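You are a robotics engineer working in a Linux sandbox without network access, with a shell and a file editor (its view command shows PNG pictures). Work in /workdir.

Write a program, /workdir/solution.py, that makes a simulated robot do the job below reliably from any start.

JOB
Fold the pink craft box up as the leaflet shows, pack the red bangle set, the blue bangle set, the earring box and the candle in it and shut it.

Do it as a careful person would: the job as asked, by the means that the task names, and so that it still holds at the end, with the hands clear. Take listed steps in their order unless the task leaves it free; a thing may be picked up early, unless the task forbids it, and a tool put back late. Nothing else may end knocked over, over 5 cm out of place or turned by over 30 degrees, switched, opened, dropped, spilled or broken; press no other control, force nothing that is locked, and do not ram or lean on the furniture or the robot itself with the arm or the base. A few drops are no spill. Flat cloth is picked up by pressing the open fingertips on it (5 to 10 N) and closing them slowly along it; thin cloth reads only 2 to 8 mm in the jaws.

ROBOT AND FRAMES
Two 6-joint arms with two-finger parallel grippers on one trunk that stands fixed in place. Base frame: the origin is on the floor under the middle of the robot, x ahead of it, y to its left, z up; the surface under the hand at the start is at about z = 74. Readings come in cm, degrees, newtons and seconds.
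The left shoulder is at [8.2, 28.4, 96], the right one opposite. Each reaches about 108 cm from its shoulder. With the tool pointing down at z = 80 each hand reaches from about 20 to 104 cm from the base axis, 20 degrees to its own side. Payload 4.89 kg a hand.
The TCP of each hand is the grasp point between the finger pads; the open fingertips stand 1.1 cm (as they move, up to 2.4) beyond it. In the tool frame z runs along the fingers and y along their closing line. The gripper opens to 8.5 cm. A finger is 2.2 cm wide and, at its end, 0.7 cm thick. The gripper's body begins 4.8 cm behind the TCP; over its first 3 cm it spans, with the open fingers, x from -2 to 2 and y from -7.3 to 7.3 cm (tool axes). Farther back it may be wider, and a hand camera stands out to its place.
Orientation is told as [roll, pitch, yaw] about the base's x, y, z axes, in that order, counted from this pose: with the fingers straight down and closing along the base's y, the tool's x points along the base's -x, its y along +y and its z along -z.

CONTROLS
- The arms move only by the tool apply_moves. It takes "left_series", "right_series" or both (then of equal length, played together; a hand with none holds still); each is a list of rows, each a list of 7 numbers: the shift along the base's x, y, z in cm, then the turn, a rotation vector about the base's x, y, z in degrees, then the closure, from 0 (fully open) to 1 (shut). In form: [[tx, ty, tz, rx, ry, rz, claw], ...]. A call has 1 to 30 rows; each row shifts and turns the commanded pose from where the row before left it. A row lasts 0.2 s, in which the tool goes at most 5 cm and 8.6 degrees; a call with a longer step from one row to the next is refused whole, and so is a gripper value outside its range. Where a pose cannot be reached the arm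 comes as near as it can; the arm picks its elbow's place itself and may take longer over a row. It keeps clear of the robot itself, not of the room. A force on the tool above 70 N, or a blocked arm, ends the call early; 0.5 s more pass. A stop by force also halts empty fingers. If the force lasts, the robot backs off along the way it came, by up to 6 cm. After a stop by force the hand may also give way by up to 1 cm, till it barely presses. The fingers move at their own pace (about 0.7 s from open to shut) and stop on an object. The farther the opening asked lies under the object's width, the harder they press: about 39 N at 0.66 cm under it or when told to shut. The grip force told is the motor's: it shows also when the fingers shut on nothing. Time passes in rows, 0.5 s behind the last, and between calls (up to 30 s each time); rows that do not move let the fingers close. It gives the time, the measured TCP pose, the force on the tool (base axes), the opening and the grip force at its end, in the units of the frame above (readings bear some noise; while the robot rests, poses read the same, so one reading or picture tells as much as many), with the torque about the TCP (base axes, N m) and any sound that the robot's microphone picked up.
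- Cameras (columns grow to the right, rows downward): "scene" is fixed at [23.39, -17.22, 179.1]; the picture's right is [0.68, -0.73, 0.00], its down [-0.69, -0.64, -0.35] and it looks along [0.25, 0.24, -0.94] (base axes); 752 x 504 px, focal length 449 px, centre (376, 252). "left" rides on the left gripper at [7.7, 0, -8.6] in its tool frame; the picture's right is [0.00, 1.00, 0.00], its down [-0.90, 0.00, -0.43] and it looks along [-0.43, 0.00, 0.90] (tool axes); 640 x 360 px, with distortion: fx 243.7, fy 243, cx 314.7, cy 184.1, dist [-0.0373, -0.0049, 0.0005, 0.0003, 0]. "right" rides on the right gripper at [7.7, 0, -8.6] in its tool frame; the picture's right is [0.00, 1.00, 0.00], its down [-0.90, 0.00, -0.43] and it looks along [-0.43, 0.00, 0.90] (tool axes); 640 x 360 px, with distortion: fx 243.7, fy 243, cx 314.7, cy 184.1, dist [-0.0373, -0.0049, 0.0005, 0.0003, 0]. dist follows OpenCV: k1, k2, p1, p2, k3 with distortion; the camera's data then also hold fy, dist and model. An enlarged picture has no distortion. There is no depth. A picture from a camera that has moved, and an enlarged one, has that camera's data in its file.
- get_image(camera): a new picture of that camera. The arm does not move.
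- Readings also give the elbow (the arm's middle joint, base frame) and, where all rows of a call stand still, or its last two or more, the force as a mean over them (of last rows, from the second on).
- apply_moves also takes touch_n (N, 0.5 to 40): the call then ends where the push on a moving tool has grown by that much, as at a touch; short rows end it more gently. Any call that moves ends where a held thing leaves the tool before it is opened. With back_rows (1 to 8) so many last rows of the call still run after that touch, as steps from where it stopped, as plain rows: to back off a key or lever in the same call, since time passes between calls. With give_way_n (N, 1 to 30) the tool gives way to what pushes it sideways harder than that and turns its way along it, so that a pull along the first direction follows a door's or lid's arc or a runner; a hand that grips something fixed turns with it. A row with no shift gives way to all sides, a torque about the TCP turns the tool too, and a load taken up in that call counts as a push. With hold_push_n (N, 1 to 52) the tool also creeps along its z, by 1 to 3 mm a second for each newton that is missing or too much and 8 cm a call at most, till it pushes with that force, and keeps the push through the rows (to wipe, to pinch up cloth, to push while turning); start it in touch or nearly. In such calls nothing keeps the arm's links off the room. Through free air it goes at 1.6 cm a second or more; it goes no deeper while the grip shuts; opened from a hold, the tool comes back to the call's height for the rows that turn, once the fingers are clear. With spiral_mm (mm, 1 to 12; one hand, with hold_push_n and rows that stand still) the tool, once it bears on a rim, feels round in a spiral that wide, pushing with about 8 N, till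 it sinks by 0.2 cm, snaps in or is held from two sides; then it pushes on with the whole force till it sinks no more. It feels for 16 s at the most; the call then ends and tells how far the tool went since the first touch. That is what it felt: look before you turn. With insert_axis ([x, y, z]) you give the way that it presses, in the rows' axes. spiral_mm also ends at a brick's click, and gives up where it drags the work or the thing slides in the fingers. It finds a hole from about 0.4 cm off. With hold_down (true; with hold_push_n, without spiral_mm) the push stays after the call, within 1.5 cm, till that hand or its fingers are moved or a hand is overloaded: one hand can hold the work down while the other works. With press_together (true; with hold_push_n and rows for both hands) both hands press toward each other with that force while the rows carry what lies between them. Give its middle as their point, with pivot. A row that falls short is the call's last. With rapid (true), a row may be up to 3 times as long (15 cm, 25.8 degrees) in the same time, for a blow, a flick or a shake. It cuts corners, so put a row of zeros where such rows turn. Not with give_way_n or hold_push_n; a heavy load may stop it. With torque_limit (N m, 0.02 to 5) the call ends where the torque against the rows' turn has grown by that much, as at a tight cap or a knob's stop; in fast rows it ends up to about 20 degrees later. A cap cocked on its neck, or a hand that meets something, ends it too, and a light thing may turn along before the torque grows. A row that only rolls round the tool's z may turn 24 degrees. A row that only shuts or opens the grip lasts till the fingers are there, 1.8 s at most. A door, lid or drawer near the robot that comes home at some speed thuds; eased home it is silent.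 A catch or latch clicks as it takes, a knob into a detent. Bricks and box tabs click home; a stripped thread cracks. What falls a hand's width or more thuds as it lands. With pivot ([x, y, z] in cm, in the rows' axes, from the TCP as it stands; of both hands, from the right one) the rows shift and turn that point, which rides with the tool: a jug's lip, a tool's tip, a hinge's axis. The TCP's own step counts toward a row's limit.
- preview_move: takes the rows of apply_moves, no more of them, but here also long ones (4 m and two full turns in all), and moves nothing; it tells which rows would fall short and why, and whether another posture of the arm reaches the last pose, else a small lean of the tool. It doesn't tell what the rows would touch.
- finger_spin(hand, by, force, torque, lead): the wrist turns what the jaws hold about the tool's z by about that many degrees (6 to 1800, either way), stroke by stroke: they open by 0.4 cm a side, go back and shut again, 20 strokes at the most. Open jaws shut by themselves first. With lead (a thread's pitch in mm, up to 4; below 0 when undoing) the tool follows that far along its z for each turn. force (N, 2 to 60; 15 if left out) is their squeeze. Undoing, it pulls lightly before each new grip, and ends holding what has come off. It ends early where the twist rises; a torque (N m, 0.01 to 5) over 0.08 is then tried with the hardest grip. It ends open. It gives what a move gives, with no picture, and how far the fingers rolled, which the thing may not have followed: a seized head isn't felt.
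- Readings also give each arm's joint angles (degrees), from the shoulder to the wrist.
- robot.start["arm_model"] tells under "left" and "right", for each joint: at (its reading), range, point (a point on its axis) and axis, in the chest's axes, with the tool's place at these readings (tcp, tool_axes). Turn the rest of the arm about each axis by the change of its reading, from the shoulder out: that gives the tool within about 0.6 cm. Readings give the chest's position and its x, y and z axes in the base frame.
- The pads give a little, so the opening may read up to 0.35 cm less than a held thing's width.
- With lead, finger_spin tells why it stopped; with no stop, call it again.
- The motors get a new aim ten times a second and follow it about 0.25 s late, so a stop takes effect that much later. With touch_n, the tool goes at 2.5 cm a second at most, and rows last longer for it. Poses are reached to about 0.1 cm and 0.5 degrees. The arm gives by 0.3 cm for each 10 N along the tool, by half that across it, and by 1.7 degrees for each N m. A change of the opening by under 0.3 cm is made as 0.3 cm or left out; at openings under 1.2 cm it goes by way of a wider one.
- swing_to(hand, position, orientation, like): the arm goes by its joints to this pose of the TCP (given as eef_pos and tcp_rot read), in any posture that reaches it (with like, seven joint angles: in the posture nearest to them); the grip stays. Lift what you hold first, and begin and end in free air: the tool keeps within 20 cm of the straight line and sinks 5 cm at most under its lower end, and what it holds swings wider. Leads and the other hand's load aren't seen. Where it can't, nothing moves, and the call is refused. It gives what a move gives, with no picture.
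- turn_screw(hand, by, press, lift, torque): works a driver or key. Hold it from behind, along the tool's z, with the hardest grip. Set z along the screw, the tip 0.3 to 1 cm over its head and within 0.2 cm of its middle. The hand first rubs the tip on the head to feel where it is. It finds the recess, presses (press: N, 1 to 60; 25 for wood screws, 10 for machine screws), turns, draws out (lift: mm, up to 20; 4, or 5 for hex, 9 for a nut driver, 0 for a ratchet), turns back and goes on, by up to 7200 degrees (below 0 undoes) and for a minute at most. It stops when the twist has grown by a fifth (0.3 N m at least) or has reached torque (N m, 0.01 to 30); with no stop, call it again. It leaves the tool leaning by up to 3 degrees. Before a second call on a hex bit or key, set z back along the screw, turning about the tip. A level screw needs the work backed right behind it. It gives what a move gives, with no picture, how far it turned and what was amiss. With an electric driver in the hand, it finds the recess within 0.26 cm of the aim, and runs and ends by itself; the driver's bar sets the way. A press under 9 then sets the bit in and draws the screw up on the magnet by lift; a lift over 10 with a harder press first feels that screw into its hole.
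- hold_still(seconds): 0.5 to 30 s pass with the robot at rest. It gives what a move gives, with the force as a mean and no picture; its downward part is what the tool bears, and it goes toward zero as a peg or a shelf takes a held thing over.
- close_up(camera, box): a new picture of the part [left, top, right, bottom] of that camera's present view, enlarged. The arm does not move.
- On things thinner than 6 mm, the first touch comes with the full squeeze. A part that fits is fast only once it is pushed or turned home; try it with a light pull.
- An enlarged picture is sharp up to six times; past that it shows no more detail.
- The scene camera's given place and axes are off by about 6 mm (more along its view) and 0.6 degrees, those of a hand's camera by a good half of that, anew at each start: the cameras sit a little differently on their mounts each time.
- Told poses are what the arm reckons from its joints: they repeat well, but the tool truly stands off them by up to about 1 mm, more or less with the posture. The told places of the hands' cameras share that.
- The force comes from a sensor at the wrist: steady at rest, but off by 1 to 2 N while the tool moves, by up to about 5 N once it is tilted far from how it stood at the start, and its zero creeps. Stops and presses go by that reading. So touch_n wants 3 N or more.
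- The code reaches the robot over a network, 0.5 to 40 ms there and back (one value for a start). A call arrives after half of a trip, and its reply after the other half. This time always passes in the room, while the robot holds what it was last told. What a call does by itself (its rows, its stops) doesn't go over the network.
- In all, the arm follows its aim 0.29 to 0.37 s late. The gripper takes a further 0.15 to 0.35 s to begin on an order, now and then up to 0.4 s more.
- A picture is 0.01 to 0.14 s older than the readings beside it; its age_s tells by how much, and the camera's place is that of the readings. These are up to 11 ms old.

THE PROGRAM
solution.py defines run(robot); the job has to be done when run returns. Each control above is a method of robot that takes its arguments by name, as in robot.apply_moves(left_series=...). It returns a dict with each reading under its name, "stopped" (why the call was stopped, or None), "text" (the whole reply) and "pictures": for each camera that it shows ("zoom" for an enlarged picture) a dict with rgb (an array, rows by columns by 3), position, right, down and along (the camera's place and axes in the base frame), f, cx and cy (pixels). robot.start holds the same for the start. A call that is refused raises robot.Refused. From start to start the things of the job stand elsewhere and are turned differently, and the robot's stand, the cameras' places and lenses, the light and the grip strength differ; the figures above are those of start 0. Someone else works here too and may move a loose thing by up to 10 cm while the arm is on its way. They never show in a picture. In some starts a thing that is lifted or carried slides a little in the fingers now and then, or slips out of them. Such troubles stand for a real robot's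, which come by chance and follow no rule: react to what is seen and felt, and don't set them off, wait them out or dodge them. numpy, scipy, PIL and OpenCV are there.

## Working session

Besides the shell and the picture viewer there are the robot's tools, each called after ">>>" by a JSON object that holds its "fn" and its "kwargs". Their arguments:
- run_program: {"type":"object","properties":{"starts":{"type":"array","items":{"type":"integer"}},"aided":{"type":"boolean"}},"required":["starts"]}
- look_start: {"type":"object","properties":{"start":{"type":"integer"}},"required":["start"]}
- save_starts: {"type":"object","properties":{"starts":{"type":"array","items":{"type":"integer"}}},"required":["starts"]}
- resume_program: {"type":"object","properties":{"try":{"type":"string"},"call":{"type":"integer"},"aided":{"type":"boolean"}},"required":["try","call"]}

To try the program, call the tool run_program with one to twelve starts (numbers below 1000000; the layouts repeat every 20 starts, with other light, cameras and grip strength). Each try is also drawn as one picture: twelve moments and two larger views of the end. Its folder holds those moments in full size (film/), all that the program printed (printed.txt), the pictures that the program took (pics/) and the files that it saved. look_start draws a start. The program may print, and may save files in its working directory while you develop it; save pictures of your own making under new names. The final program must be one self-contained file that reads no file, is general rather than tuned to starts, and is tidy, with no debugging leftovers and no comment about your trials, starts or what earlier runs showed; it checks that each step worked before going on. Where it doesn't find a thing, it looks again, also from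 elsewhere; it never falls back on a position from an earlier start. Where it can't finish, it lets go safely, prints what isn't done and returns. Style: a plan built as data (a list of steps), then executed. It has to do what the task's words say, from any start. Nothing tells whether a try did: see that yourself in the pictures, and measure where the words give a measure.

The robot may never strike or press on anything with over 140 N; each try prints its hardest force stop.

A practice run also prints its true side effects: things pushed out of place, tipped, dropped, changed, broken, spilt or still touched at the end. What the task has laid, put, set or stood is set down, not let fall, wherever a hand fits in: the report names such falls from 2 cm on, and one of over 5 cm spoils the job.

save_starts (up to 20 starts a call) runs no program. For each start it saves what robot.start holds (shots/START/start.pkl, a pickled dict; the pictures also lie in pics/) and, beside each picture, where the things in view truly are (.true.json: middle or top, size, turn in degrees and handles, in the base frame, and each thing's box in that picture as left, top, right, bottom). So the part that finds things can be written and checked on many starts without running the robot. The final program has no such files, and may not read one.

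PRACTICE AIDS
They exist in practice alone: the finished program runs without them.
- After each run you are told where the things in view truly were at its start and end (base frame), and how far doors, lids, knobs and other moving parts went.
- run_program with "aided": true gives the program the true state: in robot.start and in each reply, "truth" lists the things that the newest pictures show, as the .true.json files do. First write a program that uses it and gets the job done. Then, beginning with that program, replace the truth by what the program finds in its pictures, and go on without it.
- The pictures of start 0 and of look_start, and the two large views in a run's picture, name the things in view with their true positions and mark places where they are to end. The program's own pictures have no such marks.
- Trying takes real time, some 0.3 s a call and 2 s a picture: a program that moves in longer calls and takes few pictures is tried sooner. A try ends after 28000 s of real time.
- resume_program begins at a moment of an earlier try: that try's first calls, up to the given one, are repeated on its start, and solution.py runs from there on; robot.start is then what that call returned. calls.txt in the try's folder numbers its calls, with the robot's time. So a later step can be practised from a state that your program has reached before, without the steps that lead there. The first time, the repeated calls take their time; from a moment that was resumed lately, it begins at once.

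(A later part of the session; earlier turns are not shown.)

```bash
cd /workdir && cat src/f_move.py src/g_job.py
```

```text
# ----------------------------------------------------------------------------- moving

FAST = 4.5


class Rig:
    """The robot's two hands, moved by poses in the base frame."""

    def __init__(self, robot):
        self.robot, self.reading, self.heard, self.carrier = robot, dict(robot.start), "", None
        self.pose = {hand: vec(0, 0, 0, 0, 0, 0, self.reading[hand + "_gripper_width"]) for hand in HANDS}
        self.mounts = {camera: np.zeros(6) for camera in (*HANDS, "scene")}
        for hand in HANDS:
            self.sync(hand)

    def measured(self, hand):
        axes = Rotation.from_euler("xyz", self.reading[hand + "_tcp_rot"], degrees=True).as_matrix()
        lean = np.degrees(axes[:2, 2] / np.sinc(np.arccos(min(axes[2, 2], 1)) / np.pi))
        spin = tilt(lean).T @ axes
        pose = vec(*self.reading[hand + "_eef_pos"], *lean, np.degrees(np.arctan2(spin[1, 0], spin[0, 0])),
                   self.reading[hand + "_gripper_width"])
        pose[5] = self.pose[hand][5] + wrap(pose[5] - self.pose[hand][5])
        return pose

    def sync(self, hand):
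        """Go on from where the hand truly is."""
        self.pose[hand] = np.r_[self.measured(hand)[:6], self.pose[hand][6]]

    def balls(self, hand):
        return arm_balls(hand, self.measured(hand)[None])[0]

    def view(self, camera, picture=None):
        picture = picture or self.robot.get_image(camera=camera)["pictures"][camera]
        return View(camera, picture, self.mounts[camera], np.vstack([self.balls(hand) for hand in HANDS]))

    def track(self, paths, speed, still=0):
        """The poses, row by row, that take the hands through their paths side by side."""
        chains = {hand: np.vstack([self.pose[hand], path]) for hand, path in paths.items()}
        legs = np.array([np.diff(chain, axis=0) for chain in chains.values()])
        turning = np.hypot(1.05 * norm(legs[..., 3:5]), legs[..., 5])
        counts = np.ceil(np.maximum(norm(legs[..., :3]) / speed, turning / 7.5).max(0) + 1e-9).astype(int)
        times = np.concatenate([[0]] + [k + np.arange(1, n + 1) / n for k, n in enumerate(counts)]
                               + [[len(counts)] * still])
        return {hand: np.stack([np.interp(times, np.arange(len(chain)), c) for c in chain.T], 1)
                for hand, chain in chains.items()}

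    @staticmethod
    def rows(track):
        axes = tool_axes(track)
        turns = Rotation.from_matrix(axes[1:] @ axes[:-1].transpose(0, 2, 1)).as_rotvec(degrees=True)
        return np.c_[np.diff(track[:, :3], axis=0), turns, np.clip(1 - track[1:, 6] / OPEN, 0, 1)].round(5).tolist()

    def play(self, paths, speed=FAST, still=0, **options):
        """Move the hands, `speed` cm a row at most. Returns whether a touch ended the move."""
        tracks = self.track(paths, speed, still)
        for first in range(0, len(next(iter(tracks.values()))) - 1, 30):
            parts = {hand: track[first:first + 31] for hand, track in tracks.items()}
            reply = self.robot.apply_moves(**{h + "_series": self.rows(part) for h, part in parts.items()}, **options)
            self.reading = {**self.reading, **reply}
            self.heard += "".join(line for line in reply["text"].splitlines() if "heard" in line)
            short = "".join(line for line in reply["text"].splitlines() if "out of reach" in line)
            stop = reply["stopped"] or short
            row = int((re.findall(r"row (\d+)", stop) or [30])[0])
            for hand, part in parts.items():
                self.pose[hand] = part[:row + 1][-1].copy()
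                if stop:
                    self.sync(hand)
            if "as was asked" in stop:
                return True
            if "left the tool" in stop and not self.carrier:
                rest = {hand: track[min(first + row, len(track) - 1):] for hand, track in tracks.items()}
                return self.play(rest, speed, **options)
            if stop:
                raise (OutOfReach if stop == short else Trouble)(stop.split(";")[0])
        return False


class Hand:
    """One hand at work: it keeps its chosen path's yaw and is moved by ways in the box frame."""

    def __init__(self, job, name, path, choice):
        self.job, self.rig, self.name, self.choice = job, job.rig, name, choice
        self.yaw, self.path = path[0, 5], path - path[0, 5] * np.eye(7)[5]

    def poses(self, ways):
        poses = self.job.box.poses(ways)
        now = self.rig.pose[self.name][5]
        poses[:, 5] = now + wrap(poses[:, 5] + self.yaw - now)
        return poses

    def go(self, ways, speed=2.0, still=0, **options):
        return self.rig.play({self.name: self.poses(ways)}, speed, still, **options)

    def shift(self, by, speed=2.0, still=0, **options):
        goal = self.rig.pose[self.name] + np.r_[self.job.box.axes @ by, 0, 0, 0, 0]
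        return self.rig.play({self.name: [goal]}, speed, still, **options)

    def grip(self, gap):
        """Set the opening; returns the opening that came about."""
        self.rig.play({self.name: [np.r_[self.rig.pose[self.name][:6], gap]]}, still=2)
        return self.rig.measured(self.name)[6]

    def rise(self, by):
        with suppress(OutOfReach):
            self.shift(by * Z, 2.5)
        self.rig.sync(self.name)

    def force(self):
        return vec(*self.rig.reading[self.name + "_force"]) @ self.job.box.axes

    def tip(self, off=0 * U):
        """Where the point `off` from the middle of the fingertips truly is."""
        pose, box = self.rig.measured(self.name), self.job.box
        return box.from_base(pose[:3] + tilt(pose[3:5]) @ (box.axes @ off - tip_length(pose[6]) * Z))


# ----------------------------------------------------------------------------- planning

LEAFLET_SLOPE, LEAFLET_HEIGHT = 0.72, 28.0
BEAM_FRONT, BEAM_TOP = 16.5, 80.0
FINGER_BALLS = 12
PARK = {hand: vec(42, 33 * side, 96, 0, 0, 0, OPEN) for hand, side in SIDE.items()}
# Room that a hand likes to have: to its joint limits, the robot's beam, the leaflet, the
# gifts, the box and the other arm.
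COMFORT = vec(4, 1, 2, 1.5, 1.5, 1.9)
ARM_GAP = 1.2
LIKENESS = vec(4, 4, 4, 12, 12, 35)
NOTHING = np.zeros((0, 4))

# Ways of doing one thing: for each, a path of poses in the box frame and what it costs.
Options = namedtuple("Options", "paths costs")
Fit = namedtuple("Fit", "score share box")


def options(paths, yaws, costs=None):
    """Each path with each yaw; long paths are thinned out."""
    paths = np.array(paths, float)
    paths = paths[:, np.linspace(0, paths.shape[1] - 1, min(paths.shape[1], 20)).round().astype(int)]
    return Options(np.vstack([paths + yaw * np.eye(7)[5] for yaw in yaws]),
                   np.tile(np.zeros(len(paths)) if costs is None else costs, len(yaws)))


def raised(pose, by):
    return pose + by * np.eye(7)[2]


def drawn_back(pose, by):
    """The pose moved back along the fingers."""
    return pose + np.r_[by * tilt(pose[3:5])[:, 2], 0, 0, 0, 0]


def strain(clearances, comfort):
    """The cost of tight room; no room costs without end."""
    return np.where(clearances < 0, np.inf, 3 * (np.maximum(comfort - clearances, 0) / comfort) ** 2)


class Job:
    """What is known of the scene, and moves that keep clear of it."""

    def __init__(self, robot):
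        self.rig = Rig(robot)
        self.box = Box(48, 0, 0, TABLE_GUESS)
        self.fence = np.zeros((0, 3))
        self.gifts, self.locked, self.taken_from = {}, {}, None
        self.chosen, self.shunned = [], []

    def set_fence(self):
        """The leaflet's stand leans back from somewhere behind all that lies on the table."""
        if not len(self.fence):
            self.fence = vec(*[(cos(a), sin(a), -999) for a in self.box.heading + steps(-40, 40, 20)])
        seen = np.vstack([self.box.place(EDGE_POINTS), self.gift_balls()[:, :3]])[:, :2]
        self.fence[:, 2] = np.maximum(self.fence[:, 2], (seen @ self.fence[:, :2].T).max(0) + 0.5)

    def nudge_box(self, by):
        self.box = self.box.but(shift=(*(self.box.axes @ by)[:2], 0, 0))

    def gift_balls(self):
        return np.vstack([gift.balls() for gift in self.gifts.values()] + [NOTHING])

    def clearances(self, hand, poses, card, touching=False):
        """For each pose, the room to the joint limits, the beam, the leaflet, the gifts and `card`."""
        balls = hand_balls(poses)
        if self.rig.carrier == hand:
            load = poses[:, None, :3] + vec((1.9, 0, 1.7), (-1.9, 0, 1.7)) @ tool_axes(poses).transpose(0, 2, 1)
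            balls = np.hstack([balls, np.concatenate([load, np.ones((len(poses), 2, 1))], 2)])
        x, z, radius = balls[..., 0], balls[..., 2], balls[..., 3]
        height = z - self.box.table
        beam = np.hypot(np.maximum(x - BEAM_FRONT, 0), np.maximum(z - BEAM_TOP, 0)) - radius
        beam[:, :FINGER_BALLS] -= 1.5
        slant = (self.fence[:, 2] - balls[..., :2] @ self.fence[:, :2].T).min(-1, initial=99) + LEAFLET_SLOPE * height
        leaflet = np.maximum(slant / np.hypot(1, LEAFLET_SLOPE), height - LEAFLET_HEIGHT) - radius + 2
        return np.stack([posture(hand, poses)["spare"], beam.min(1), leaflet.min(1), room(balls, self.gift_balls()) + 0.5,
                         room(balls[:, FINGER_BALLS * touching:], card) + 0.3], 1)

    def rate(self, hand, choices, card, touching):
        """The options' paths for this hand in the base frame, and their whole costs. Ways that failed cost more."""
        paths = self.box.poses(choices.paths).reshape(choices.paths.shape)
        roll = paths[:, 0, 5] - posture(hand, paths[:, 0])["swing"]
        paths[..., 5] += (wrap(roll) - roll)[:, None]
        least = self.clearances(hand, paths.reshape(-1, 7), card, touching).reshape(len(paths), -1, 5).min(1)
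        travel = paths[:, 0] - self.rig.pose[hand]
        across = np.maximum(-SIDE[hand] * paths[:, 0, 1], 0)
        costs = (choices.costs + strain(least, COMFORT[:5]).sum(1) + abs(wrap(roll)) / 300 + (across / 12) ** 2
                 + np.maximum(norm(travel[:, :3]) / 4.5, abs(travel[:, 5]) / 7.5) / 40)
        for its_hand, pose, _ in self.shunned:
            costs += (its_hand == hand) * np.exp(-norm(wrap(paths[:, 0, :6] - pose[:6]) / LIKENESS) ** 2)
        return paths, costs

    def rate_beside(self, hand, choices, card, touching):
        """Like `rate`, but the costs come from a function of the other arm's balls."""
        paths, costs = self.rate(hand, choices, card, touching)
        balls = arm_balls(hand, paths.reshape(-1, 7)).reshape(len(paths), -1, 4)

        def costs_beside(others, limit=np.inf):
            apart, some = np.full(len(paths), -1.0), costs < limit
            if some.any():
                apart[some] = room(balls[some], others) - ARM_GAP
            return costs + 2 * strain(apart, COMFORT[5])
        return paths, costs_beside

    def choose(self, works, helps=None, later=None, states=(), hands=HANDS, both_touch=False, gripping=False, card=None):
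        """Share a task out between the hands, with the box as it is and in the other `states`.

        The helping hand must also have room for one of the options `later` once the work is done.
        Returns (hand, first pose, option's number) for the working hand, then for the helping one.
        """
        card = self.box.balls() if card is None else card
        swept = card if both_touch else np.vstack([card] + [self.box.but(state).balls() for state in states])
        best, plan = np.inf, None
        for hand in hands:
            paths, costs = self.rate(hand, works, card, not gripping)
            its_paths, its_costs = self.rate_beside(OTHER[hand], helps, swept, both_touch) if helps else (None, None)
            later_costs = self.rate_beside(OTHER[hand], later, card, True)[1] if later else None
            for k in np.argsort(costs):
                total, shares, balls = costs[k], [(hand, paths[k, 0], k)], arm_balls(hand, paths[k])
                if helps:
                    totals = its_costs(balls, best - total if total < best else 0)
                    total += totals.min()
                    shares.append((OTHER[hand], its_paths[totals.argmin(), 0], totals.argmin()))
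                if later and total < best:
                    total += later_costs(balls[-1]).min()
                if total < best:
                    best, plan = total, shares
        if plan is None:
            raise Trouble("there is no room for the hands")
        self.chosen = plan
        return plan

    def route(self, hand, goal):
        """A way through free air from where the hand is to the pose `goal`, or None."""
        start, card, others = self.rig.pose[hand], self.box.balls(), self.rig.balls(OTHER[hand])

        def measure(poses):
            return np.c_[self.clearances(hand, poses, card), room(arm_balls(hand, poses), others) - ARM_GAP]

        def moved(pose, height, aside):
            return pose + vec(0, aside * SIDE[hand], max(0, self.box.table + height - pose[2]), 0, 0, 0, 0)

        first, last = measure(vec(start, goal))
        if last[5] < 0:
            return None
        wanted = np.minimum(np.minimum(first, last) - 0.4, (1, 0.5, 2, 2, 0.5 if self.rig.carrier else 1.8, 1.5))
        wanted[3:5] = np.maximum(wanted[3:5], 0.5)
        detours = sorted(product((0, 10, 15, 24, 33), (0, 8, 18, 30)),
                         key=lambda d: d[0] * (9 if self.rig.carrier else 1) + 1.5 * d[1])
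        best = -0.8, None
        for height, aside in detours:
            path = [moved(start, height, 0), moved(start, height, aside),
                    moved(goal, height, aside), moved(goal, height, 0), goal]
            path = [p for p, after in zip(path, path[1:]) if (p != after).any() and (p != start).any()] + [goal]
            poses = self.rig.track({hand: path}, 2.5)[hand]
            rooms = measure(poses)
            for end in (start, goal):
                rooms[norm(np.delete(poses - end, 2, 1)) < 0.5, 3:5] = np.inf
            margin = (rooms - wanted).min()
            if rooms[:, 5].min() < min(first[5], 0) - 0.1:
                continue
            if margin >= 0:
                return path
            best = max(best, (margin, path), key=lambda b: b[0])
        return best[1]

    def fly(self, hand, goal, make_way=True):
        """Bring a hand to a pose in free air and let it come to rest."""
        for attempt in range(3):
            path = None if make_way and attempt == 2 else self.route(hand, goal)
            for aside in (0, 10, 20) * make_way:
                if path is None:
                    self.park(OTHER[hand], aside)
                    path = self.route(hand, goal)
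            if path is None:
                raise Trouble(f"no free way for the {hand} hand")
            with suppress(OutOfReach):
                self.rig.play({hand: path}, 3.0 if self.rig.carrier else FAST, still=1)
            self.rig.sync(hand)
            if norm(self.rig.pose[hand][:3] - goal[:3]) < 0.6 and abs(self.rig.pose[hand] - goal)[3:6].max() < 3:
                return
        raise Trouble(f"the {hand} hand does not get to its place")

    def park(self, hand, aside=0):
        yaw, gap = self.rig.pose[hand][5:]
        place = PARK[hand][:3] + aside * SIDE[hand] * V
        self.fly(hand, np.r_[place, 0, 0, np.clip(yaw, -100, 100), gap], make_way=False)

    def arrive(self, plan):
        """Bring the hands to their first poses, the one that is in the other's way first."""
        order = list(plan)
        if len(order) > 1 and self.route(*order[0][:2]) is None:
            order.reverse()
        for hand, pose, _ in order + order[:-1]:
            if norm(self.rig.pose[hand] - pose) > 3 or abs(self.rig.pose[hand] - pose)[[0, 1, 2, 6]].max() > 0.7:
                self.fly(hand, pose)

    def take_places(self, works, helps=None, **conditions):
        """Bring the hands over their places and look; begin anew where the box has been moved.

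        Returns the hands, each with its option's number in `choice`.
        """
        for _ in range(3):
            plan, before = self.choose(works, helps, **conditions), self.box
            self.arrive(plan)
            self.look()
            if norm(self.box.origin - before.origin) < 1.2 and abs(self.box.heading - before.heading) < 4:
                return [Hand(self, hand, choices.paths[k], k) for (hand, _, k), choices in zip(plan, (works, helps))]
        raise Trouble("the box does not stay in one place")

    def join(self, hand, choices):
        """Bring a hand to the best of its options beside the other one, which stays where it is."""
        paths, costs_beside = self.rate_beside(hand, choices, self.box.balls(), True)
        costs = costs_beside(self.rig.balls(OTHER[hand]))
        for k in np.argsort(costs)[:np.isfinite(costs).sum()]:
            if self.route(hand, paths[k, 0]):
                self.fly(hand, paths[k, 0], make_way=False)
                return Hand(self, hand, choices.paths[k], k)
        raise Trouble(f"there is no room for the {hand} hand")

    def views(self, cameras=HANDS):
        views = [self.rig.view(camera) for camera in cameras]
        for view in views:
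            view.balance_on_table(self.box)
        return views

    def look(self, *creases):
        """Bring the box's place and folds up to date; `creases` may stand at any angle."""
        def fitted(box):
            loose = [name for name in PANELS if name in creases or box.angles[name] and name not in self.locked]
            box, shares, counts = fit_box(box, views, loose)
            expected = max((counts / np.maximum(shares, 0.01)).sum(), 80)
            return Fit(3 * counts.sum() - expected, counts.sum() / expected, box)

        def refolded(box):
            fit = fitted(box)
            for name in creases:
                box = fit.box.but(scan_crease(fit.box, views, name))
                if norm(box.place(EDGE_POINTS) - fit.box.place(EDGE_POINTS)).max() > 1.2:
                    fit = max(fit, fitted(box), key=lambda fit: fit.score)
            return fit

        views = self.views()
        fit = refolded(self.box.but(self.locked))
        if fit.share < 0.6:
            all_views = views + self.views(["scene"])
            for floor in {0.0, self.locked.get("floor", self.box.angles["back wall"])}:
                moved = search(self.box.but({**self.locked, "floor": floor}), all_views, 16, 30)
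                fit = max(fit, refolded(moved), key=lambda fit: fit.score)
        if fit.share < 0.4:
            raise Trouble("the box is not seen where it should be")
        self.box = fit.box
        return [self.box.angles[name] for name in creases]
```

```bash
cd /workdir && cat src/i_pack.py src/j_plan.py src/e_gift.py
```

```text
# ----------------------------------------------------------------------------- finding and packing

GRIP_HEIGHT, CARRY_HEIGHT = 0.25, 6.0
HELD = 3.0


def find_box(job):
    """Find the flat blank, and set the hand cameras right by looking at it from several sides."""
    rig = job.rig
    views = [rig.view(camera, picture) for camera, picture in rig.robot.start["pictures"].items()]
    if len(job.fence):
        views = job.views((*HANDS, "scene"))
    rough = fit_box(search(Box(48, 0, 0, TABLE_GUESS), views, 24, 60), views, mounts=dict(rig.mounts))[0]
    job.box = Box(rough.x, rough.y, rough.heading, TABLE_GUESS)
    job.set_fence()
    wide, close = [], []
    for hand in HANDS:
        job.fly(hand, PARK[hand], make_way=False)
        wide += job.views([hand])
    wide += job.views(["scene"])
    for hand, s in SIDE.items():
        for at, lean, yaw in (((5, 8 * s, 20), 25 * s, 90 * s), ((-1, 0, 10), 0, 0), ((5, -2 * s, 12), 0, -90 * s)):
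            choices = options([[way(at, lean * V, OPEN)]], [yaw, 0.7 * yaw])
            (_, pose, k), = job.choose(choices, hands=[hand])
            job.fly(hand, pose)
            close += job.views([hand])
            if yaw == 0 and hand == "left":
                feel_table(job, Hand(job, hand, choices.paths[k], k))
        if hand == "left":
            job.park(hand)
    job.box, shares, _ = fit_box(job.box, close, mounts=rig.mounts)
    if shares.min() < 0.6:
        raise Trouble("the views of the blank do not agree")
    for view in wide:
        view.set_mount(rig.mounts[view.camera])
        view.balance_on_table(job.box)
    for name, kind in KINDS.items():
        gift, agreement = find_gift(kind, wide[:2] + close, job.box, job.box.to_base(5 * U)[:2], 45)
        if agreement > 0.45:
            job.gifts[name] = gift
    job.set_fence()


def feel_table(job, hand):
    hand.go([way((-1, 0, 1.5), gap=OPEN)], 3)
    if not hand.go([way((-1, 0, -1), gap=OPEN)], 0.2, touch_n=3):
        raise Trouble("the table is not felt")
    job.box.table += hand.tip()[2] - CARD
    hand.rise(8)


def is_inside(job, gift):
    return (abs(job.box.from_base(vec(*gift.at, 0))[:2]) < (6, 7.5)).all()


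def off_its_spot(job, gift):
    return norm(job.box.from_base(vec(*gift.at, 0))[:2] - gift.kind.spot)


def sight(job, name, views, near, reach):
    """The gift as these views show it, on the table or in the box, or None."""
    for height, needed in ((0, 0.45), (CARD, 0.35)):
        gift, agreement = find_gift(KINDS[name], views, job.box, near, reach, height)
        if agreement > needed and is_inside(job, gift) == (height > 0):
            return gift
    return None


def hunt(job, name):
    """Look for a gift from one place after another."""
    places = [(0, 0)] + [(u, s * v) for u, v in ((2, 20), (18, 22), (-14, 16), (4, 34)) for s in (1, -1)]
    if name in job.gifts:
        was = job.box.from_base(vec(*job.gifts[name].at, 0))[:2]
        places.sort(key=lambda place: norm(was - place))
    for u, v in places:
        try:
            plan = job.choose(options([[way((u, v, 19), gap=OPEN)]], steps(-90, 90, 45)))
        except Trouble:
            continue
        job.arrive(plan)
        gift = sight(job, name, job.views([plan[0][0]]), job.box.to_base(5 * U)[:2], 48)
        if gift:
            return gift
    raise Trouble(f"the {name} is nowhere to be seen")


def grip_way(foot, width, yaw, pitch, gap=0.0):
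    """The fingers on both sides of a gift that stands at `foot`; they lean away from the camera by `pitch`."""
    tips = np.asarray(foot) + (GRIP_HEIGHT + PAD_WIDTH / 2 * sin(pitch)) * Z
    return np.r_[way(tips, pitch * vec(cos(yaw), sin(yaw)), width, yaw=yaw)[:6], gap]


def grip_options(job, gift):
    """Down over the gift, the fingers across its length."""
    foot, width = job.box.from_base(vec(*gift.at, gift.foot)), gift.kind.length
    gap = width + (0.9 if is_inside(job, gift) else 2.2)
    yaws = steps(-165, 180, 15) if gift.round else wrap(gift.yaw - job.box.heading + vec(90, -90))
    grips = list(product(yaws, (0, 12, 20)))
    paths = [[raised(grip_way(foot, width, *grip, gap), height) for height in (HOVER, 0)] for grip in grips]
    return options(paths, [0], [abs(yaw) / 200 + pitch / 8 for yaw, pitch in grips])


def pick(job, name):
    """Take a gift; looks again from right above it, in case it has been moved."""
    job.gifts[name] = gift = job.gifts.get(name) or hunt(job, name)
    for _ in range(5):
        job.set_fence()
        del job.gifts[name]
        choices = grip_options(job, gift)
        plan = job.choose(choices, gripping=True)
        job.gifts[name] = gift
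        job.arrive(plan)
        (hand, _, k), = plan
        seen = sight(job, name, job.views([hand]), gift.at, 14)
        settled = seen and norm(seen.at - gift.at) < 1 and (gift.round or abs(sin(seen.yaw - gift.yaw)) < 0.2)
        job.gifts[name] = gift = seen or hunt(job, name)
        if settled:
            break
    else:
        raise Trouble(f"the {name} does not stay in one place")
    paths = grip_options(job, gift).paths
    hand = Hand(job, hand, paths[norm(wrap(paths[:, 0, 3:6] - choices.paths[k, 0, 3:6])).argmin()], k)
    hand.go([hand.path[0], raised(hand.path[1], 1.8)])
    if hand.go(hand.path[1:], 0.5, touch_n=4):
        raise Trouble(f"something is in the way of the fingers at the {name}")
    if abs(hand.grip(0) - gift.kind.length) > 0.6:
        raise Trouble(f"the fingers missed the {name}")
    job.rig.carrier, job.taken_from = hand.name, job.rig.pose[hand.name]
    del job.gifts[name]
    hand.rise(CARRY_HEIGHT + job.box.table - gift.foot)


def foot_height(job, hand):
    """How far above the table the foot of the gift in the fingers is."""
    return hand.tip()[2] - GRIP_HEIGHT - PAD_WIDTH / 2 * sin(norm(job.taken_from[3:5]))


def slippage(job, hand, kind):
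    """How far the gift has slid in the fingers, in the box's axes."""
    if job.rig.measured(hand.name)[6] < HELD:
        raise Trouble("it slipped out of the fingers")
    near = job.box.to_base(hand.tip())[:2]
    gift, agreement = find_gift(kind, job.views([hand.name]), job.box, near, 6, foot_height(job, hand))
    slid = (job.box.from_base(vec(*gift.at, 0)) - hand.tip())[0] if agreement > 0.35 else 0
    return slid * U * (0.2 < abs(slid) < 2.5)


def pack(job, name):
    """Set a gift down on its spot in the box; it comes down wide of the gifts that are there."""
    kind = KINDS[name]
    if not job.rig.carrier:
        pick(job, name)
    (u, v), pitch = kind.spot, norm(job.taken_from[3:5])
    feet = (1.15 * u, v, CARRY_HEIGHT), (1.15 * u, v, CARD + 0.8), (u, v, CARD + 0.6), (u, v, -0.4)
    paths = vec(*[[grip_way(foot, kind.length, yaw, pitch) for foot in feet] for yaw in ALONG_V])
    hand, = job.take_places(options(paths[:, :1], [0]), hands=[job.rig.carrier])
    path = paths[hand.choice] - np.r_[slippage(job, hand, kind), 0, 0, hand.yaw, 0]
    hand.go(path[:1])
    touched = hand.go(path[1:], 0.4, touch_n=3.5)
    if not touched or foot_height(job, hand) > CARD + 1.5:
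        raise Trouble("it does not come down on the floor of the box")
    job.rig.carrier = None
    hand.grip(kind.length + 0.6)
    hand.rise(HOVER)
    job.gifts[name] = (sight(job, name, job.views([hand.name]), job.box.to_base((*kind.spot, 0))[:2], 12)
                       or hunt(job, name))
    if off_its_spot(job, job.gifts[name]) > 0.8:
        raise Trouble("it does not lie in its place")


def confirm(job, name):
    """Pack a gift anew unless it still lies in its place."""
    if not job.rig.carrier:
        job.gifts[name] = hunt(job, name)
    if job.rig.carrier or off_its_spot(job, job.gifts[name]) > 1.3:
        pack(job, name)


# ----------------------------------------------------------------------------- the plan

# A step's `creases` are those that may stand anyhow after it has gone wrong.
Step = namedtuple("Step", "text action arguments creases", defaults=((), ()))
TRIES = 5


def make_plan():
    return [Step("find the blank and the gifts", find_box),
            *[Step(f"fold the {side} side up", fold_side, (side,), [side + " side"]) for side in ("right", "left")],
            Step("make room at the front", free_front_edge),
            *[Step(f"fold the {side} ears in", fold_ears, (side,), carried_by(side + " side")) for side in HANDS],
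            Step("raise the front wall", raise_front, (), ["front wall"]),
            Step("roll the inner wall over and lock its tabs", lock_front, (), ["front wall"]),
            Step("make room at the back", free_back),
            Step("fold the back wall", fold_back, (), ["floor"]),
            *[Step(f"fold the {side} wing", fold_wing, (side,), ["floor", side + " wing"]) for side in ("right", "left")],
            Step("fold the flap", fold_flap, (), ["floor", "flap"]),
            Step("set the box on its floor", set_upright, (), ["floor"]),
            *[Step(f"pack the {name}", pack, (name,)) for name in KINDS],
            *[Step(f"see that the {name} is still in", confirm, (name,)) for name in KINDS],
            Step("shut the lid", shut_lid, (), ["lid", "flap"]),
            Step("take the hands away", clear_hands)]


def clear_hands(job):
    for hand in HANDS:
        job.park(hand)


def let_go(job, name):
    """Free a hand of the card that it holds or presses on, and raise it. A gift stays in it."""
    rig, hand = job.rig, Hand(job, name, np.zeros((1, 7)), 0)
    if rig.carrier == name:
        rig.reading.update(rig.robot.hold_still(seconds=1))
    gap = rig.measured(name)[6]
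    if rig.carrier == name and gap < HELD:
        rig.carrier = None
    if rig.carrier != name and rig.reading[name + "_finger_force"] > 5 and gap > 0.1:
        hand.grip(min(gap + 1.0, OPEN))
    if hand.tip()[2] < 25:
        hand.rise(max(9 - hand.tip()[2], 3))


def look_again(job, creases):
    """See how the box stands and where the gifts near the hands lie."""
    if len(job.fence):
        job.look(*creases)
        views = job.views()
        for name, gift in job.gifts.items():
            job.gifts[name] = sight(job, name, views, gift.at, 14) or gift


def put_back(job):
    """Set a gift that is still held down where it was taken from."""
    name = job.rig.carrier
    if name:
        hand = Hand(job, name, np.zeros((1, 7)), 0)
        job.fly(name, raised(job.taken_from, CARRY_HEIGHT))
        hand.shift(-(CARRY_HEIGHT + 1) * Z, 0.4, touch_n=3.5)
        job.rig.carrier = None
        let_go(job, name)


def attempt(job, text, action, *arguments):
    """Returns whether the action worked."""
    try:
        action(job, *arguments)
        return True
    except (Trouble, job.rig.robot.Refused) as trouble:
        print(f"{text}: {trouble}")
        return False


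def carry_out(job, step):
    job.shunned = []
    for _ in range(TRIES):
        job.chosen = []
        if attempt(job, step.text, step.action, *step.arguments):
            return True
        job.shunned += job.chosen
        for hand in HANDS:
            attempt(job, "let go", let_go, hand)
        attempt(job, "look again", look_again, step.creases)
    return False


def run(robot):
    job, plan = Job(robot), make_plan()
    for number, step in enumerate(plan):
        if not carry_out(job, step):
            attempt(job, "put the gift back", put_back)
            print("Not done: " + "; ".join(left.text for left in plan[number:]))
            return
    print("The box is folded, packed and shut.")
# ----------------------------------------------------------------------------- the gifts
# A gift's outline is a rounded rectangle. It is coloured all over, except for what shows
# inside a `wall` at the top and down to the share `hollow` of its height. `spot` is its
# place in the box.

Kind = namedtuple("Kind", "length width height corner wall hollow hue spread spot")
KINDS = {"red bangle set": Kind(5.6, 5.6, 1.8, 2.8, 0.35, 1, 360, 13, (-2.3, 3.2)),
         "blue bangle set": Kind(5.6, 5.6, 1.8, 2.8, 0.35, 1, 246, 38, (2.62, -3.2)),
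         "earring box": Kind(5.2, 4.0, 1.9, 0.1, 9, 0, 183, 18, (3.3, 3.5)),
         "candle": Kind(4.8, 4.8, 1.8, 2.4, 0.4, 0, 35, 14, (-2.7, -3.6))}
LEVELS = np.linspace(1, 0, 5)
WINDOW = vec(*[(x, y, 0) for x, y in product(steps(-4.2, 4.2, 0.2), repeat=2) if np.hypot(x, y) < 4.2])


def colour_map(view, kind, in_box):
    """How much each pixel has the gift's colour, from 0 to 1. Shaded card is nearly red."""
    hue, saturation, value = cv2.split(cv2.cvtColor(cv2.GaussianBlur(view.colour, (0, 0), 0.7), cv2.COLOR_RGB2HSV))
    least = 0.2 if abs(wrap(kind.hue)) > 20 else 0.4 if in_box else 0.26
    return (np.clip((saturation * value / (value + 6) - least) / 0.12, 0, 1)
            * np.clip((kind.spread - abs(wrap(hue - kind.hue))) / 5, 0, 1))


class Gift:
    """A gift's place: its middle, the way its length points and the height of its foot."""

    def __init__(self, kind, x, y, yaw, foot):
        self.kind, self.at, self.yaw, self.foot = kind, vec(x, y), yaw, foot
        self.round = kind.length == kind.width

    def distance(self, points):
        """How far points (x, y) are outside the outline."""
        kind, axes = self.kind, vec((cos(self.yaw), -sin(self.yaw)), (sin(self.yaw), cos(self.yaw)))
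        over = abs((points - self.at) @ axes) - vec(kind.length, kind.width) / 2 + kind.corner
        return (np.hypot(*np.maximum(over, 0).T).T + np.minimum(np.maximum(over[..., 0], over[..., 1]), 0)
                - kind.corner)

    def balls(self):
        """Balls that fill the gift."""
        grid = vec(*product(steps(-2.4, 2.4, 0.6), repeat=2)) + self.at
        grid = grid[self.distance(grid) < -0.7]
        return np.c_[grid, np.full(len(grid), self.foot + 1), np.full(len(grid), 0.9)]

    def cover(self, crossings, blur):
        """How much of its colour shows along rays, given where these cross its levels."""
        distance = self.distance(crossings)
        through = distance[1 - LEVELS <= self.kind.hollow].max(0) + self.kind.wall
        return np.clip(0.5 + np.minimum(-distance.min(0), through) / blur, 0, 1)

    def window(self, view, colour, box, every):
        """The unhidden rays around the gift: where they cross its levels, and their colour."""
        points = WINDOW[::every] + vec(*self.at, self.foot + self.kind.height / 2)
        points = points[view.shows(points, view.project(points))]
        points = points[box.cast(view.eye, points - view.eye)[0] > 1]
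        share = (self.foot + self.kind.height * LEVELS[:, None] - view.eye[2]) / (points[:, 2] - view.eye[2])
        return (view.eye + share[..., None] * (points - view.eye))[..., :2], view.sample(colour, view.project(points))


def fit_gift(gift, views, colours, box):
    """Fit a gift to the views. Returns it and how well its colour agrees, from 0 to 1."""
    def placed(values):
        return Gift(gift.kind, values[0], values[1], 20 * values[2], gift.foot)

    for blur, every in ((0.8, 4), (0.25, 1 + len(views) // 4)):
        windows = [gift.window(view, colour, box, every) for view, colour in zip(views, colours)]
        crossings, seen = np.hstack([w[0] for w in windows]), np.hstack([w[1] for w in windows])
        if len(seen) * every < 0.5 * len(WINDOW):
            return gift, 0.0
        yaws = [gift.yaw] if gift.round or blur < 0.5 else steps(0, 165, 15)
        start = min((vec(*gift.at, yaw / 20) for yaw in yaws),
                    key=lambda values: abs(placed(values).cover(crossings, blur) - seen).sum())
        gift = placed(start + least_squares(lambda d: np.r_[placed(start + d).cover(crossings, blur) - seen, 0.1 * d],
                                            np.zeros(3), method="lm", xtol=1e-3, ftol=1e-3, max_nfev=30).x)
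        cover = gift.cover(crossings, blur)
        agreement = np.minimum(cover, seen).sum() / max(np.maximum(cover, seen).sum(), 150 / every)
        if agreement < 0.25:
            break
    return gift, agreement


def find_gift(kind, views, box, near, reach, height=0.0):
    """The best match for a gift within `reach` of a point, at a height over the table, and how well it agrees."""
    colours, guesses = [colour_map(view, kind, height > 0) for view in views], []
    foot = box.table + height
    for view, colour in zip(views, colours):
        grow = int(np.clip(0.5 * view.focal[0] / (view.eye[2] - foot), 2, 10)) * 2 + 1
        stats = cv2.connectedComponentsWithStats(cv2.dilate((colour > 0.5).astype(np.uint8), np.ones((grow, grow))))[2]
        rays = view.rays(stats[1:, :2] + stats[1:, 2:4] / 2)
        lengths = (foot + 1 - view.eye[2]) / np.minimum(rays[:, 2], -0.05)
        spots = (view.eye + lengths[:, None] * rays)[:, :2]
        sizes = (stats[1:, 2:4].max(1) - grow) * lengths / view.focal[0]
        for spot in spots[(sizes > 3.2) & (sizes < 16) & (norm(spots - near) < reach)]:
            if all(norm(spot - other) > 1.5 for other in guesses):
                guesses.append(spot)
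    found = [fit_gift(Gift(kind, *spot, 0, foot), views, colours, box) for spot in guesses]
    return max(found + [(None, 0.01)], key=lambda match: match[1])
```

```bash
cd /workdir && cat src/d_see.py; cat dev/fk.sh; cat dev/fake.py
```

```text
# ----------------------------------------------------------------------------- seeing

class View:
    """A picture with its camera, and the robot's parts that may hide things in it."""

    def __init__(self, camera, picture, mount, balls):
        self.camera, self.balls = camera, balls
        self.rgb = np.asarray(picture["rgb"], np.float32)
        self.told_eye = vec(*picture["position"])
        self.told_axes = np.array([picture[k] for k in ("right", "down", "along")], float).T
        self.focal = vec(picture["f"], picture.get("fy", picture["f"]))
        self.centre = vec(picture["cx"], picture["cy"])
        self.dist = picture.get("dist", [0] * 5)
        self.size = vec(*self.rgb.shape[1::-1])
        self.set_mount(mount)
        self.set_grey(self.commonest_colour(cv2.resize(self.rgb, (96, 64), interpolation=cv2.INTER_AREA)))

    def set_mount(self, mount):
        """`mount`: the camera's true shift and turn from its told place, in its own axes."""
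        self.eye = self.told_eye + self.told_axes @ mount[:3]
        self.axes = self.told_axes @ turn(mount[3:])

    @staticmethod
    def commonest_colour(colours):
        colours = colours.reshape(-1, 3) + 1
        lit = colours[(colours.max(1) < 250) & (colours[:, 1] > 70)]
        tints = np.log(lit[:, ::2] / lit[:, 1:2]) if len(lit) > 20 else np.zeros((1, 2))
        tint = tints[np.argsort(tints[:, 0])[len(tints) // 4]]
        for width in (0.12, 0.08, 0.05, 0.04):
            tint = np.median(tints[norm(tints - tint) <= max(width, norm(tints - tint).min())], 0)
        return np.exp([tint[0], 0, tint[1]])

    def set_grey(self, grey):
        """Take out the colour cast and work out how pink each pixel is (table 0, card 1)."""
        self.colour = self.rgb / grey.astype(np.float32)
        red, green, blue = cv2.split(self.colour)
        self.tint = red - green + np.minimum(blue - green, 0)
        self.pink = np.clip(cv2.GaussianBlur(self.tint / (red + green + 30), (0, 0), 0.7) / 0.15, 0, 1)

    def balance_on_table(self, box):
        around = box.to_base(vec(*product(steps(-12, 26, 1), (-15, -14, 14, 15), [0])))
        pixels = self.project(around)
        good = self.shows(around, pixels) & np.isinf(box.cast(self.eye, around - self.eye)[0])
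        if good.sum() > 30:
            self.set_grey(self.commonest_colour(self.sample(cv2.blur(self.rgb, (5, 5)), pixels[good])))

    def bend(self, flat):
        k1, k2, p1, p2, k3 = self.dist
        x, y = flat[..., 0], flat[..., 1]
        r2 = np.minimum(x * x + y * y, 3.0)
        gain = 1 + r2 * (k1 + r2 * (k2 + r2 * k3))
        return np.stack([x * gain + 2 * p1 * x * y + p2 * (r2 + 2 * x * x),
                         y * gain + 2 * p2 * x * y + p1 * (r2 + 2 * y * y)], -1)

    def project(self, points):
        local = (points - self.eye) @ self.axes
        return self.centre + self.focal * self.bend(local[..., :2] / np.maximum(local[..., 2:], 1e-2))

    def rays(self, pixels):
        bent = flat = (pixels - self.centre) / self.focal
        for _ in range(6):
            flat = flat + bent - self.bend(flat)
        return unit(np.c_[flat, np.ones(len(flat))] @ self.axes.T)

    def within(self, pixels, border=3):
        return ((pixels > border) & (pixels < self.size - border - 1)).all(-1)

    def shows(self, points, pixels):
        """Which points are in the picture and not behind the robot."""
        rays, balls = points - self.eye, self.balls[:, :3] - self.eye
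        along = unit(rays) @ balls.T
        hidden = ((balls ** 2).sum(1) - along ** 2 < self.balls[:, 3] ** 2) & (along > 0)
        hidden &= (along < norm(rays)[:, None] + 1) & (norm(balls) > self.balls[:, 3] + 2)
        return self.within(pixels) & ~hidden.any(1)

    @staticmethod
    def sample(image, pixels):
        flat = np.clip(pixels, -9, 9999).reshape(-1, 2).astype(np.float32)
        padded = np.resize(flat, (len(flat) // 1000 + 1, 1000, 2))
        values = cv2.remap(image, padded, None, cv2.INTER_LINEAR, borderMode=cv2.BORDER_REPLICATE)
        return values.reshape(-1, *image.shape[2:])[:len(flat)].reshape(pixels.shape[:-1] + image.shape[2:])


def search(box, views, reach, swing):
    """The best place for the box within `reach` and `swing` of where it is thought to be."""
    faces = box.from_base(box.place(FACE_POINTS))
    rim = box.from_base(box.place({n: p[:, :3] + 1.6 * p[:, 3:] for n, p in EDGE_POINTS.items()}))
    probes = []
    for view in views:
        bare = rim[np.isinf(box.cast(view.eye, box.to_base(rim) - view.eye)[0])]
        inside, outside = faces[::len(faces) // 70], bare[::max(1, len(bare) // 70)]
        weights = np.r_[np.full(len(inside), 1 / len(inside)), np.full(len(outside), -1 / max(1, len(outside)))]
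        probes.append((view, cv2.GaussianBlur(view.pink, (0, 0), 2), np.vstack([inside, outside]), weights))
    for step, turn_step in ((2.0, 6.0), (0.7, 2.0), (0.3, 0.8)):
        shifts = vec(*product(steps(-reach, reach, step), steps(-reach, reach, step), [0]))
        turns = steps(-swing, swing, turn_step)
        scores = np.zeros((len(turns), len(shifts)))
        for (view, pink, points, weights), (k, angle) in product(probes, enumerate(turns)):
            pixels = view.project(box.but(shift=(0, 0, angle, 0)).to_base(points) + shifts[:, None])
            scores[k] += (view.sample(pink, pixels) * view.within(pixels)) @ weights
        k, j = np.unravel_index(scores.argmax(), scores.shape)
        box = box.but(shift=(*shifts[j, :2], turns[k], 0))
        reach, swing = 1.4 * step, 1.5 * turn_step
    return box


def match_edges(box, view, span):
    """Pair the box's pink outlines with those in the picture, within `span` pixels.

    Returns the points' numbers, the outlines' normals in the picture, the pixels found,
    and how many points should have been found.
    """
    points = box.place(EDGE_POINTS)
    pixels = view.project(points)
    index = np.flatnonzero(view.shows(points, pixels))
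    pixels = pixels[index]
    ahead = view.project(box.place({n: p[:, :3] + 0.05 * np.cross(Z, p[:, 3:]) for n, p in EDGE_POINTS.items()})[index])
    normals = unit((ahead - pixels + 1e-9)[:, ::-1] * (1, -1))
    probes = pixels[:, None] + vec(-2.5, -0.4, 0.4, 2.5)[:, None] * normals[:, None]
    pink = box.cast(view.eye, view.rays(probes.reshape(-1, 2)))[1].reshape(-1, 4)
    keep = (pink[:, 0] == pink[:, 1]) & (pink[:, 1] != pink[:, 2]) & (pink[:, 2] == pink[:, 3])
    index, pixels, normals = index[keep], pixels[keep], normals[keep] * np.where(pink[keep, :1], 1, -1)
    if not len(index):
        return index, normals, pixels, 0
    offsets = np.arange(-span, span + 0.1, 0.5)
    profile = view.sample(view.pink, pixels[:, None] + offsets[:, None] * normals[:, None])
    falls = (profile[:, :-1] >= 0.6) & (profile[:, 1:] < 0.6)
    shift = offsets[np.where(falls, abs(offsets[:-1]), 99).argmin(1)]
    window = np.arange(-2.5, 2.6, 0.5)
    for _ in range(2):
        tint = view.sample(view.tint, pixels[:, None] + (shift[:, None] + window)[..., None] * normals[:, None])
        high, low = tint[:, :2].mean(1), tint[:, -2:].mean(1)
        level = (tint - low[:, None]) / np.maximum(high - low, 1)[:, None]
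        shift = shift + np.clip(0.5 * level.sum(1) - 2.75, -1.5, 1.5)
    found = falls.any(1) & (high - low > np.maximum(5, 0.35 * high))
    return index[found], normals[found], (pixels + shift[:, None] * normals)[found], len(index)


def fit_box(box, views, loose=(), mounts=None, spans=(12, 6, 3, 3)):
    """Fit the box's place and the creases `loose` to the outlines in the views.

    With `mounts`, the cameras' mounts are fitted too, and the table's height a little. Returns the box
    and, for each view, the share and number of its outline points that agree.
    """
    cameras = list(mounts or ())
    slack = np.r_[0.7, 0.7, 2.0, 0.02 if mounts else 1e-4, [8.0] * len(loose), [0.4] * 6 * len(cameras)]
    state = np.zeros(len(slack))

    def apply(values):
        for view in views if mounts else ():
            view.set_mount(values[4 + len(loose):].reshape(-1, 6)[cameras.index(view.camera)])
        return box.but({n: box.angles[n] + d for n, d in zip(loose, values[4:])}, values[:4])

    def errors(values):
        points = apply(values).place(EDGE_POINTS)
        return [((view.project(points[index]) - found) * normals).sum(1)
                for view, (index, normals, found, _) in zip(views, matches)]

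    for span in spans:
        matches = [match_edges(apply(state), view, span) for view in views]
        start, error = state, np.concatenate(errors(state))
        slopes = np.stack([(np.concatenate(errors(state + 0.01 * e)) - error) / 0.01 for e in np.eye(len(state))], 1)
        for scale in np.geomspace(span, span / 5, 6):
            weights = 0.3 / (1 + ((error + slopes @ (state - start)) / scale) ** 2) ** 2
            system = slopes.T @ (weights[:, None] * slopes) + np.diag(slack ** -2.0)
            state = start - np.linalg.solve(system, slopes.T @ (weights * error) + start / slack ** 2)
    agree = np.array([(abs(e) < 1.3).sum() for e in errors(state)])
    for camera, mount in zip(cameras, state[4 + len(loose):].reshape(-1, 6)):
        mounts[camera] = mount
    return apply(state), agree / np.maximum([m[3] for m in matches], 1), agree


def foldings(name):
    """The ways in which a crease may stand, with the creases next to it that move along."""
    if name == "front wall":
        curls = ((0, 0), (8, 27), (20, 50), (30, 72), (50, 90), (90, 90))
        return [{name: a, "wall top": top, "inner wall": inner}
                for a, (top, inner) in product((0, 15, 30, 42, 55, 72, 90), curls) if a > 50 or top < 40]
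    if name == "lid":
        return [{"back wall": back, name: a} for back, a in product(steps(30, 90, 12), steps(0, 90, 10))]
    if name == "floor":
        return [{name: a * tipped, "back wall": a} for a, tipped in product(steps(0, 56, 8), (0, 1))]
    return [{name: a} for a in steps(0, 120, 4)]


def scan_crease(box, views, name):
    """The folding of a crease that explains the pictures best."""
    ways = foldings(name)
    moving = carried_by(next(iter(ways[0])))
    ways.append({})
    trials = [box.but(folding) for folding in ways]
    swept = np.vstack([t.place({n: p[:len(p) * (n in moving)] for n, p in EDGE_POINTS.items()}) for t in trials])
    scores = np.zeros(len(trials))
    for view in views:
        seen = view.project(swept)
        seen = seen[view.shows(swept, seen)]
        if len(seen) < 20:
            continue
        mask = np.zeros(view.pink.shape, np.uint8)
        cv2.fillConvexPoly(mask, cv2.convexHull(seen.astype(np.int32)), 1)
        pixels = np.argwhere(mask)[:, ::-1]
        pixels = pixels[np.random.default_rng(0).permutation(len(pixels))[:5000]].astype(float)
        rays = view.rays(pixels)
        clear = view.shows(view.eye + rays * norm(swept.mean(0) - view.eye), pixels)
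        rays, evidence = rays[clear], view.sample(view.pink, pixels[clear]) - 0.6
        depth, pink = box.cast(view.eye, rays, [n for n in PANELS if n not in moving])
        for k, trial in enumerate(trials):
            near, its_pink = trial.cast(view.eye, rays, moving)
            scores[k] += evidence @ np.where(near < depth, its_pink, pink)
    return ways[scores.argmax()] if scores.any() else {}


cd /workdir
export OMP_NUM_THREADS=1 OPENBLAS_NUM_THREADS=1
(python dev/fake.py q 0 1 2 3 4 5 6 7 8 9 > /tmp/f1.txt 2>&1 &) ; python dev/fake.py q 10 11 12 13 14 15 16 17 18 19 > /tmp/f2.txt 2>&1
while pgrep -f fake.py >/dev/null; do sleep 2; done
cat /tmp/f1.txt /tmp/f2.txt | grep -v total | grep -v 'make room.*PARK' | cut -c1-220
"""dry run of the planning with a fake robot: perfect box knowledge"""
import pickle,sys,time,json,glob
exec(''.join(open(f).read() for f in sorted(glob.glob('src/*.py'))))
np.set_printoptions(precision=1,suppress=True,linewidth=200)
def truths(i):
    T=[]
    for f in glob.glob(f'shots/{i}/pics/*.true.json'):
        d=json.load(open(f)); T+=d if isinstance(d,list) else d['things']
    return T
class Fake:
    class Refused(Exception): pass
    def __init__(s,i):
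        s.start=pickle.load(open(f'shots/{i}/start.pkl','rb')); s.r={k:v for k,v in s.start.items() if k!='pictures'}; s.t=0; s.calls=0; s.minroom=99
    def apply_moves(s,**kw):
        r=s.r; r['stopped']=None; r['text']='heard: click, click'; s.calls+=1
        for h in HANDS:
            rows=kw.get(h+'_series')
            if not rows: continue
            assert 1<=len(rows)<=30
            R=Rotation.from_euler('xyz',r[h+'_tcp_rot'],degrees=True); p=vec(*r[h+'_eef_pos'])
            for row in rows:
                assert norm(vec(*row[:3]))<=5 and norm(vec(*row[3:6]))<=8.6,row
                p=p+row[:3]; R=Rotation.from_rotvec(row[3:6],degrees=True)*R; n=len(rows)
                lim=74+(0.1 if 5<OPEN*(1-row[6])<7 and not JOB.rig.carrier else 1.0 if JOB.rig.carrier else .3)
                if 'touch_n' in kw and p[2]-tip_length(max(OPEN*(1-row[6]),5*bool(JOB.rig.carrier)))-.25*(5<OPEN*(1-row[6])<7)<lim: r['stopped']='as was asked'; break
            r[h+'_eef_pos']=p; r[h+'_tcp_rot']=R.as_euler('xyz',degrees=True); r[h+'_gripper_width']=max(OPEN*(1-row[6]),s.thick)
            r[h+'_force']=[0,0,kw.get('hold_push_n',0)]
        s.t+=.2*n+.5
        return dict(r)
    thick=.3
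    def hold_still(s,seconds): return s.r
def look(self,*c): return [self.box.angles[n] for n in c]
Job.look=look
def pry(hand,hinge,out,length,top): hand.go(pry_ways(hinge,out,length,top)); hand.rig.robot.t+=8
def sight(job,name,views,near,reach):
    job.rig.robot.thick=KINDS[name].length if name in job.gifts else .3; return job.gifts.get(name) or Gift(KINDS[name],*near,job.box.heading+90,74.3)
def slippage(*a): return 0*U
Job.views=lambda s,c=0:[]
_choose=Job.choose; _park=Job.park
def park(s,h,a=0): NOTE.append('PARK'+str(a)); _park(s,h,a)
Job.park=park
def choose(self,works,helps=None,**kw):
    t=time.process_time(); plan=_choose(self,works,helps,**kw)
    P=[self.box.poses(c.paths[k]) for (h,_,k),c in zip(plan,(works,helps))]
    cl=[self.clearances(h,p,self.box.balls(),not kw.get('gripping')).min(0) for (h,_,k),p in zip(plan,P) for p[:,5] in [p[:,5]-p[0,5]+_[5]]]
    ap=room(arm_balls(plan[0][0],P[0]),arm_balls(plan[1][0],P[1])).min() if helps else 99
    NOTE.append(' '.join(f"{h[0]} {c.paths[k,0,[0,1,3,4,5]]}" for (h,_,k),c in zip(plan,(works,helps)))+f' cl {np.min(cl,0).clip(-9,9)} ap {ap:.1f} {time.process_time()-t:.1f}s')
    TIGHT.append(min((np.min(cl,0)/COMFORT[:5]).min(),ap/3)); return plan
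Job.choose=choose
_join=Job.join
def join(self,hand,c):
    h=_join(self,hand,c); p=self.rig.pose[hand][None]; ap=room(arm_balls(hand,p),self.rig.balls(OTHER[hand]))[0]; NOTE.append(f'JOIN {hand[0]} {c.paths[h.choice,0,[1,3,4,5]]} ap {ap:.1f}'); TIGHT.append(ap/3 if 'J' not in sys.argv[1] else 0); return h
Job.join=join
_mb=move_box
def move_box(job,d,tip=0.):
    _mb(job,d,tip); L=[t for t in T if t['name']=='craft box leaflet']; s=''
    if L and d>0:
        n=vec(cos(L[0]['yaw']+90),sin(L[0]['yaw']+90)); P=job.box.place(EDGE_POINTS); s=f"leaflet {((L[0]['centre'][:2]-P[:,:2])@n-9.8+.72*(P[:,2]-74)).min():.1f}"
    if d>0: NOTE.append(f'SLIDE {d:.1f} {s}'); TIGHT.append(0)
for i in [int(x) for x in sys.argv[2:]] or range(20):
    rb=Fake(i); JOB=job=Job(rb); T=truths(i); b=[t for t in T if t['name']=='pink craft box'][0]; job.box=Box(*b['centre'][:2],b['yaw']+90,74.)
    for t in T:
        n=t['name']
        if n=='bangle set': n=('red ' if job.box.from_base(vec(*t['centre']))[1]>0 else 'blue ')+n
        if n in KINDS: job.gifts[n]=Gift(KINDS[n],*t['centre'][:2],t['yaw'],74)
    job.set_fence(); NOTE=[]; TIGHT=[]
    for h in HANDS: job.park(h)
    for k,st in enumerate(make_plan()):
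        if k==0 or k>7 and 'J' in sys.argv[1]: continue
        NOTE=[]; TIGHT=[1]; t0=rb.t
        try: st.action(job,*st.arguments)
        except Trouble as e: print(i,'FAIL',st.text,e,NOTE); [let_go(job,h) for h in HANDS]; continue
        if sys.argv[1]=='v' or min(TIGHT)<.35 or 'PARK10' in NOTE: print(i,st.text,f'{rb.t-t0:.0f}s',*NOTE)
    print(i,'total',round(rb.t),rb.calls)
```

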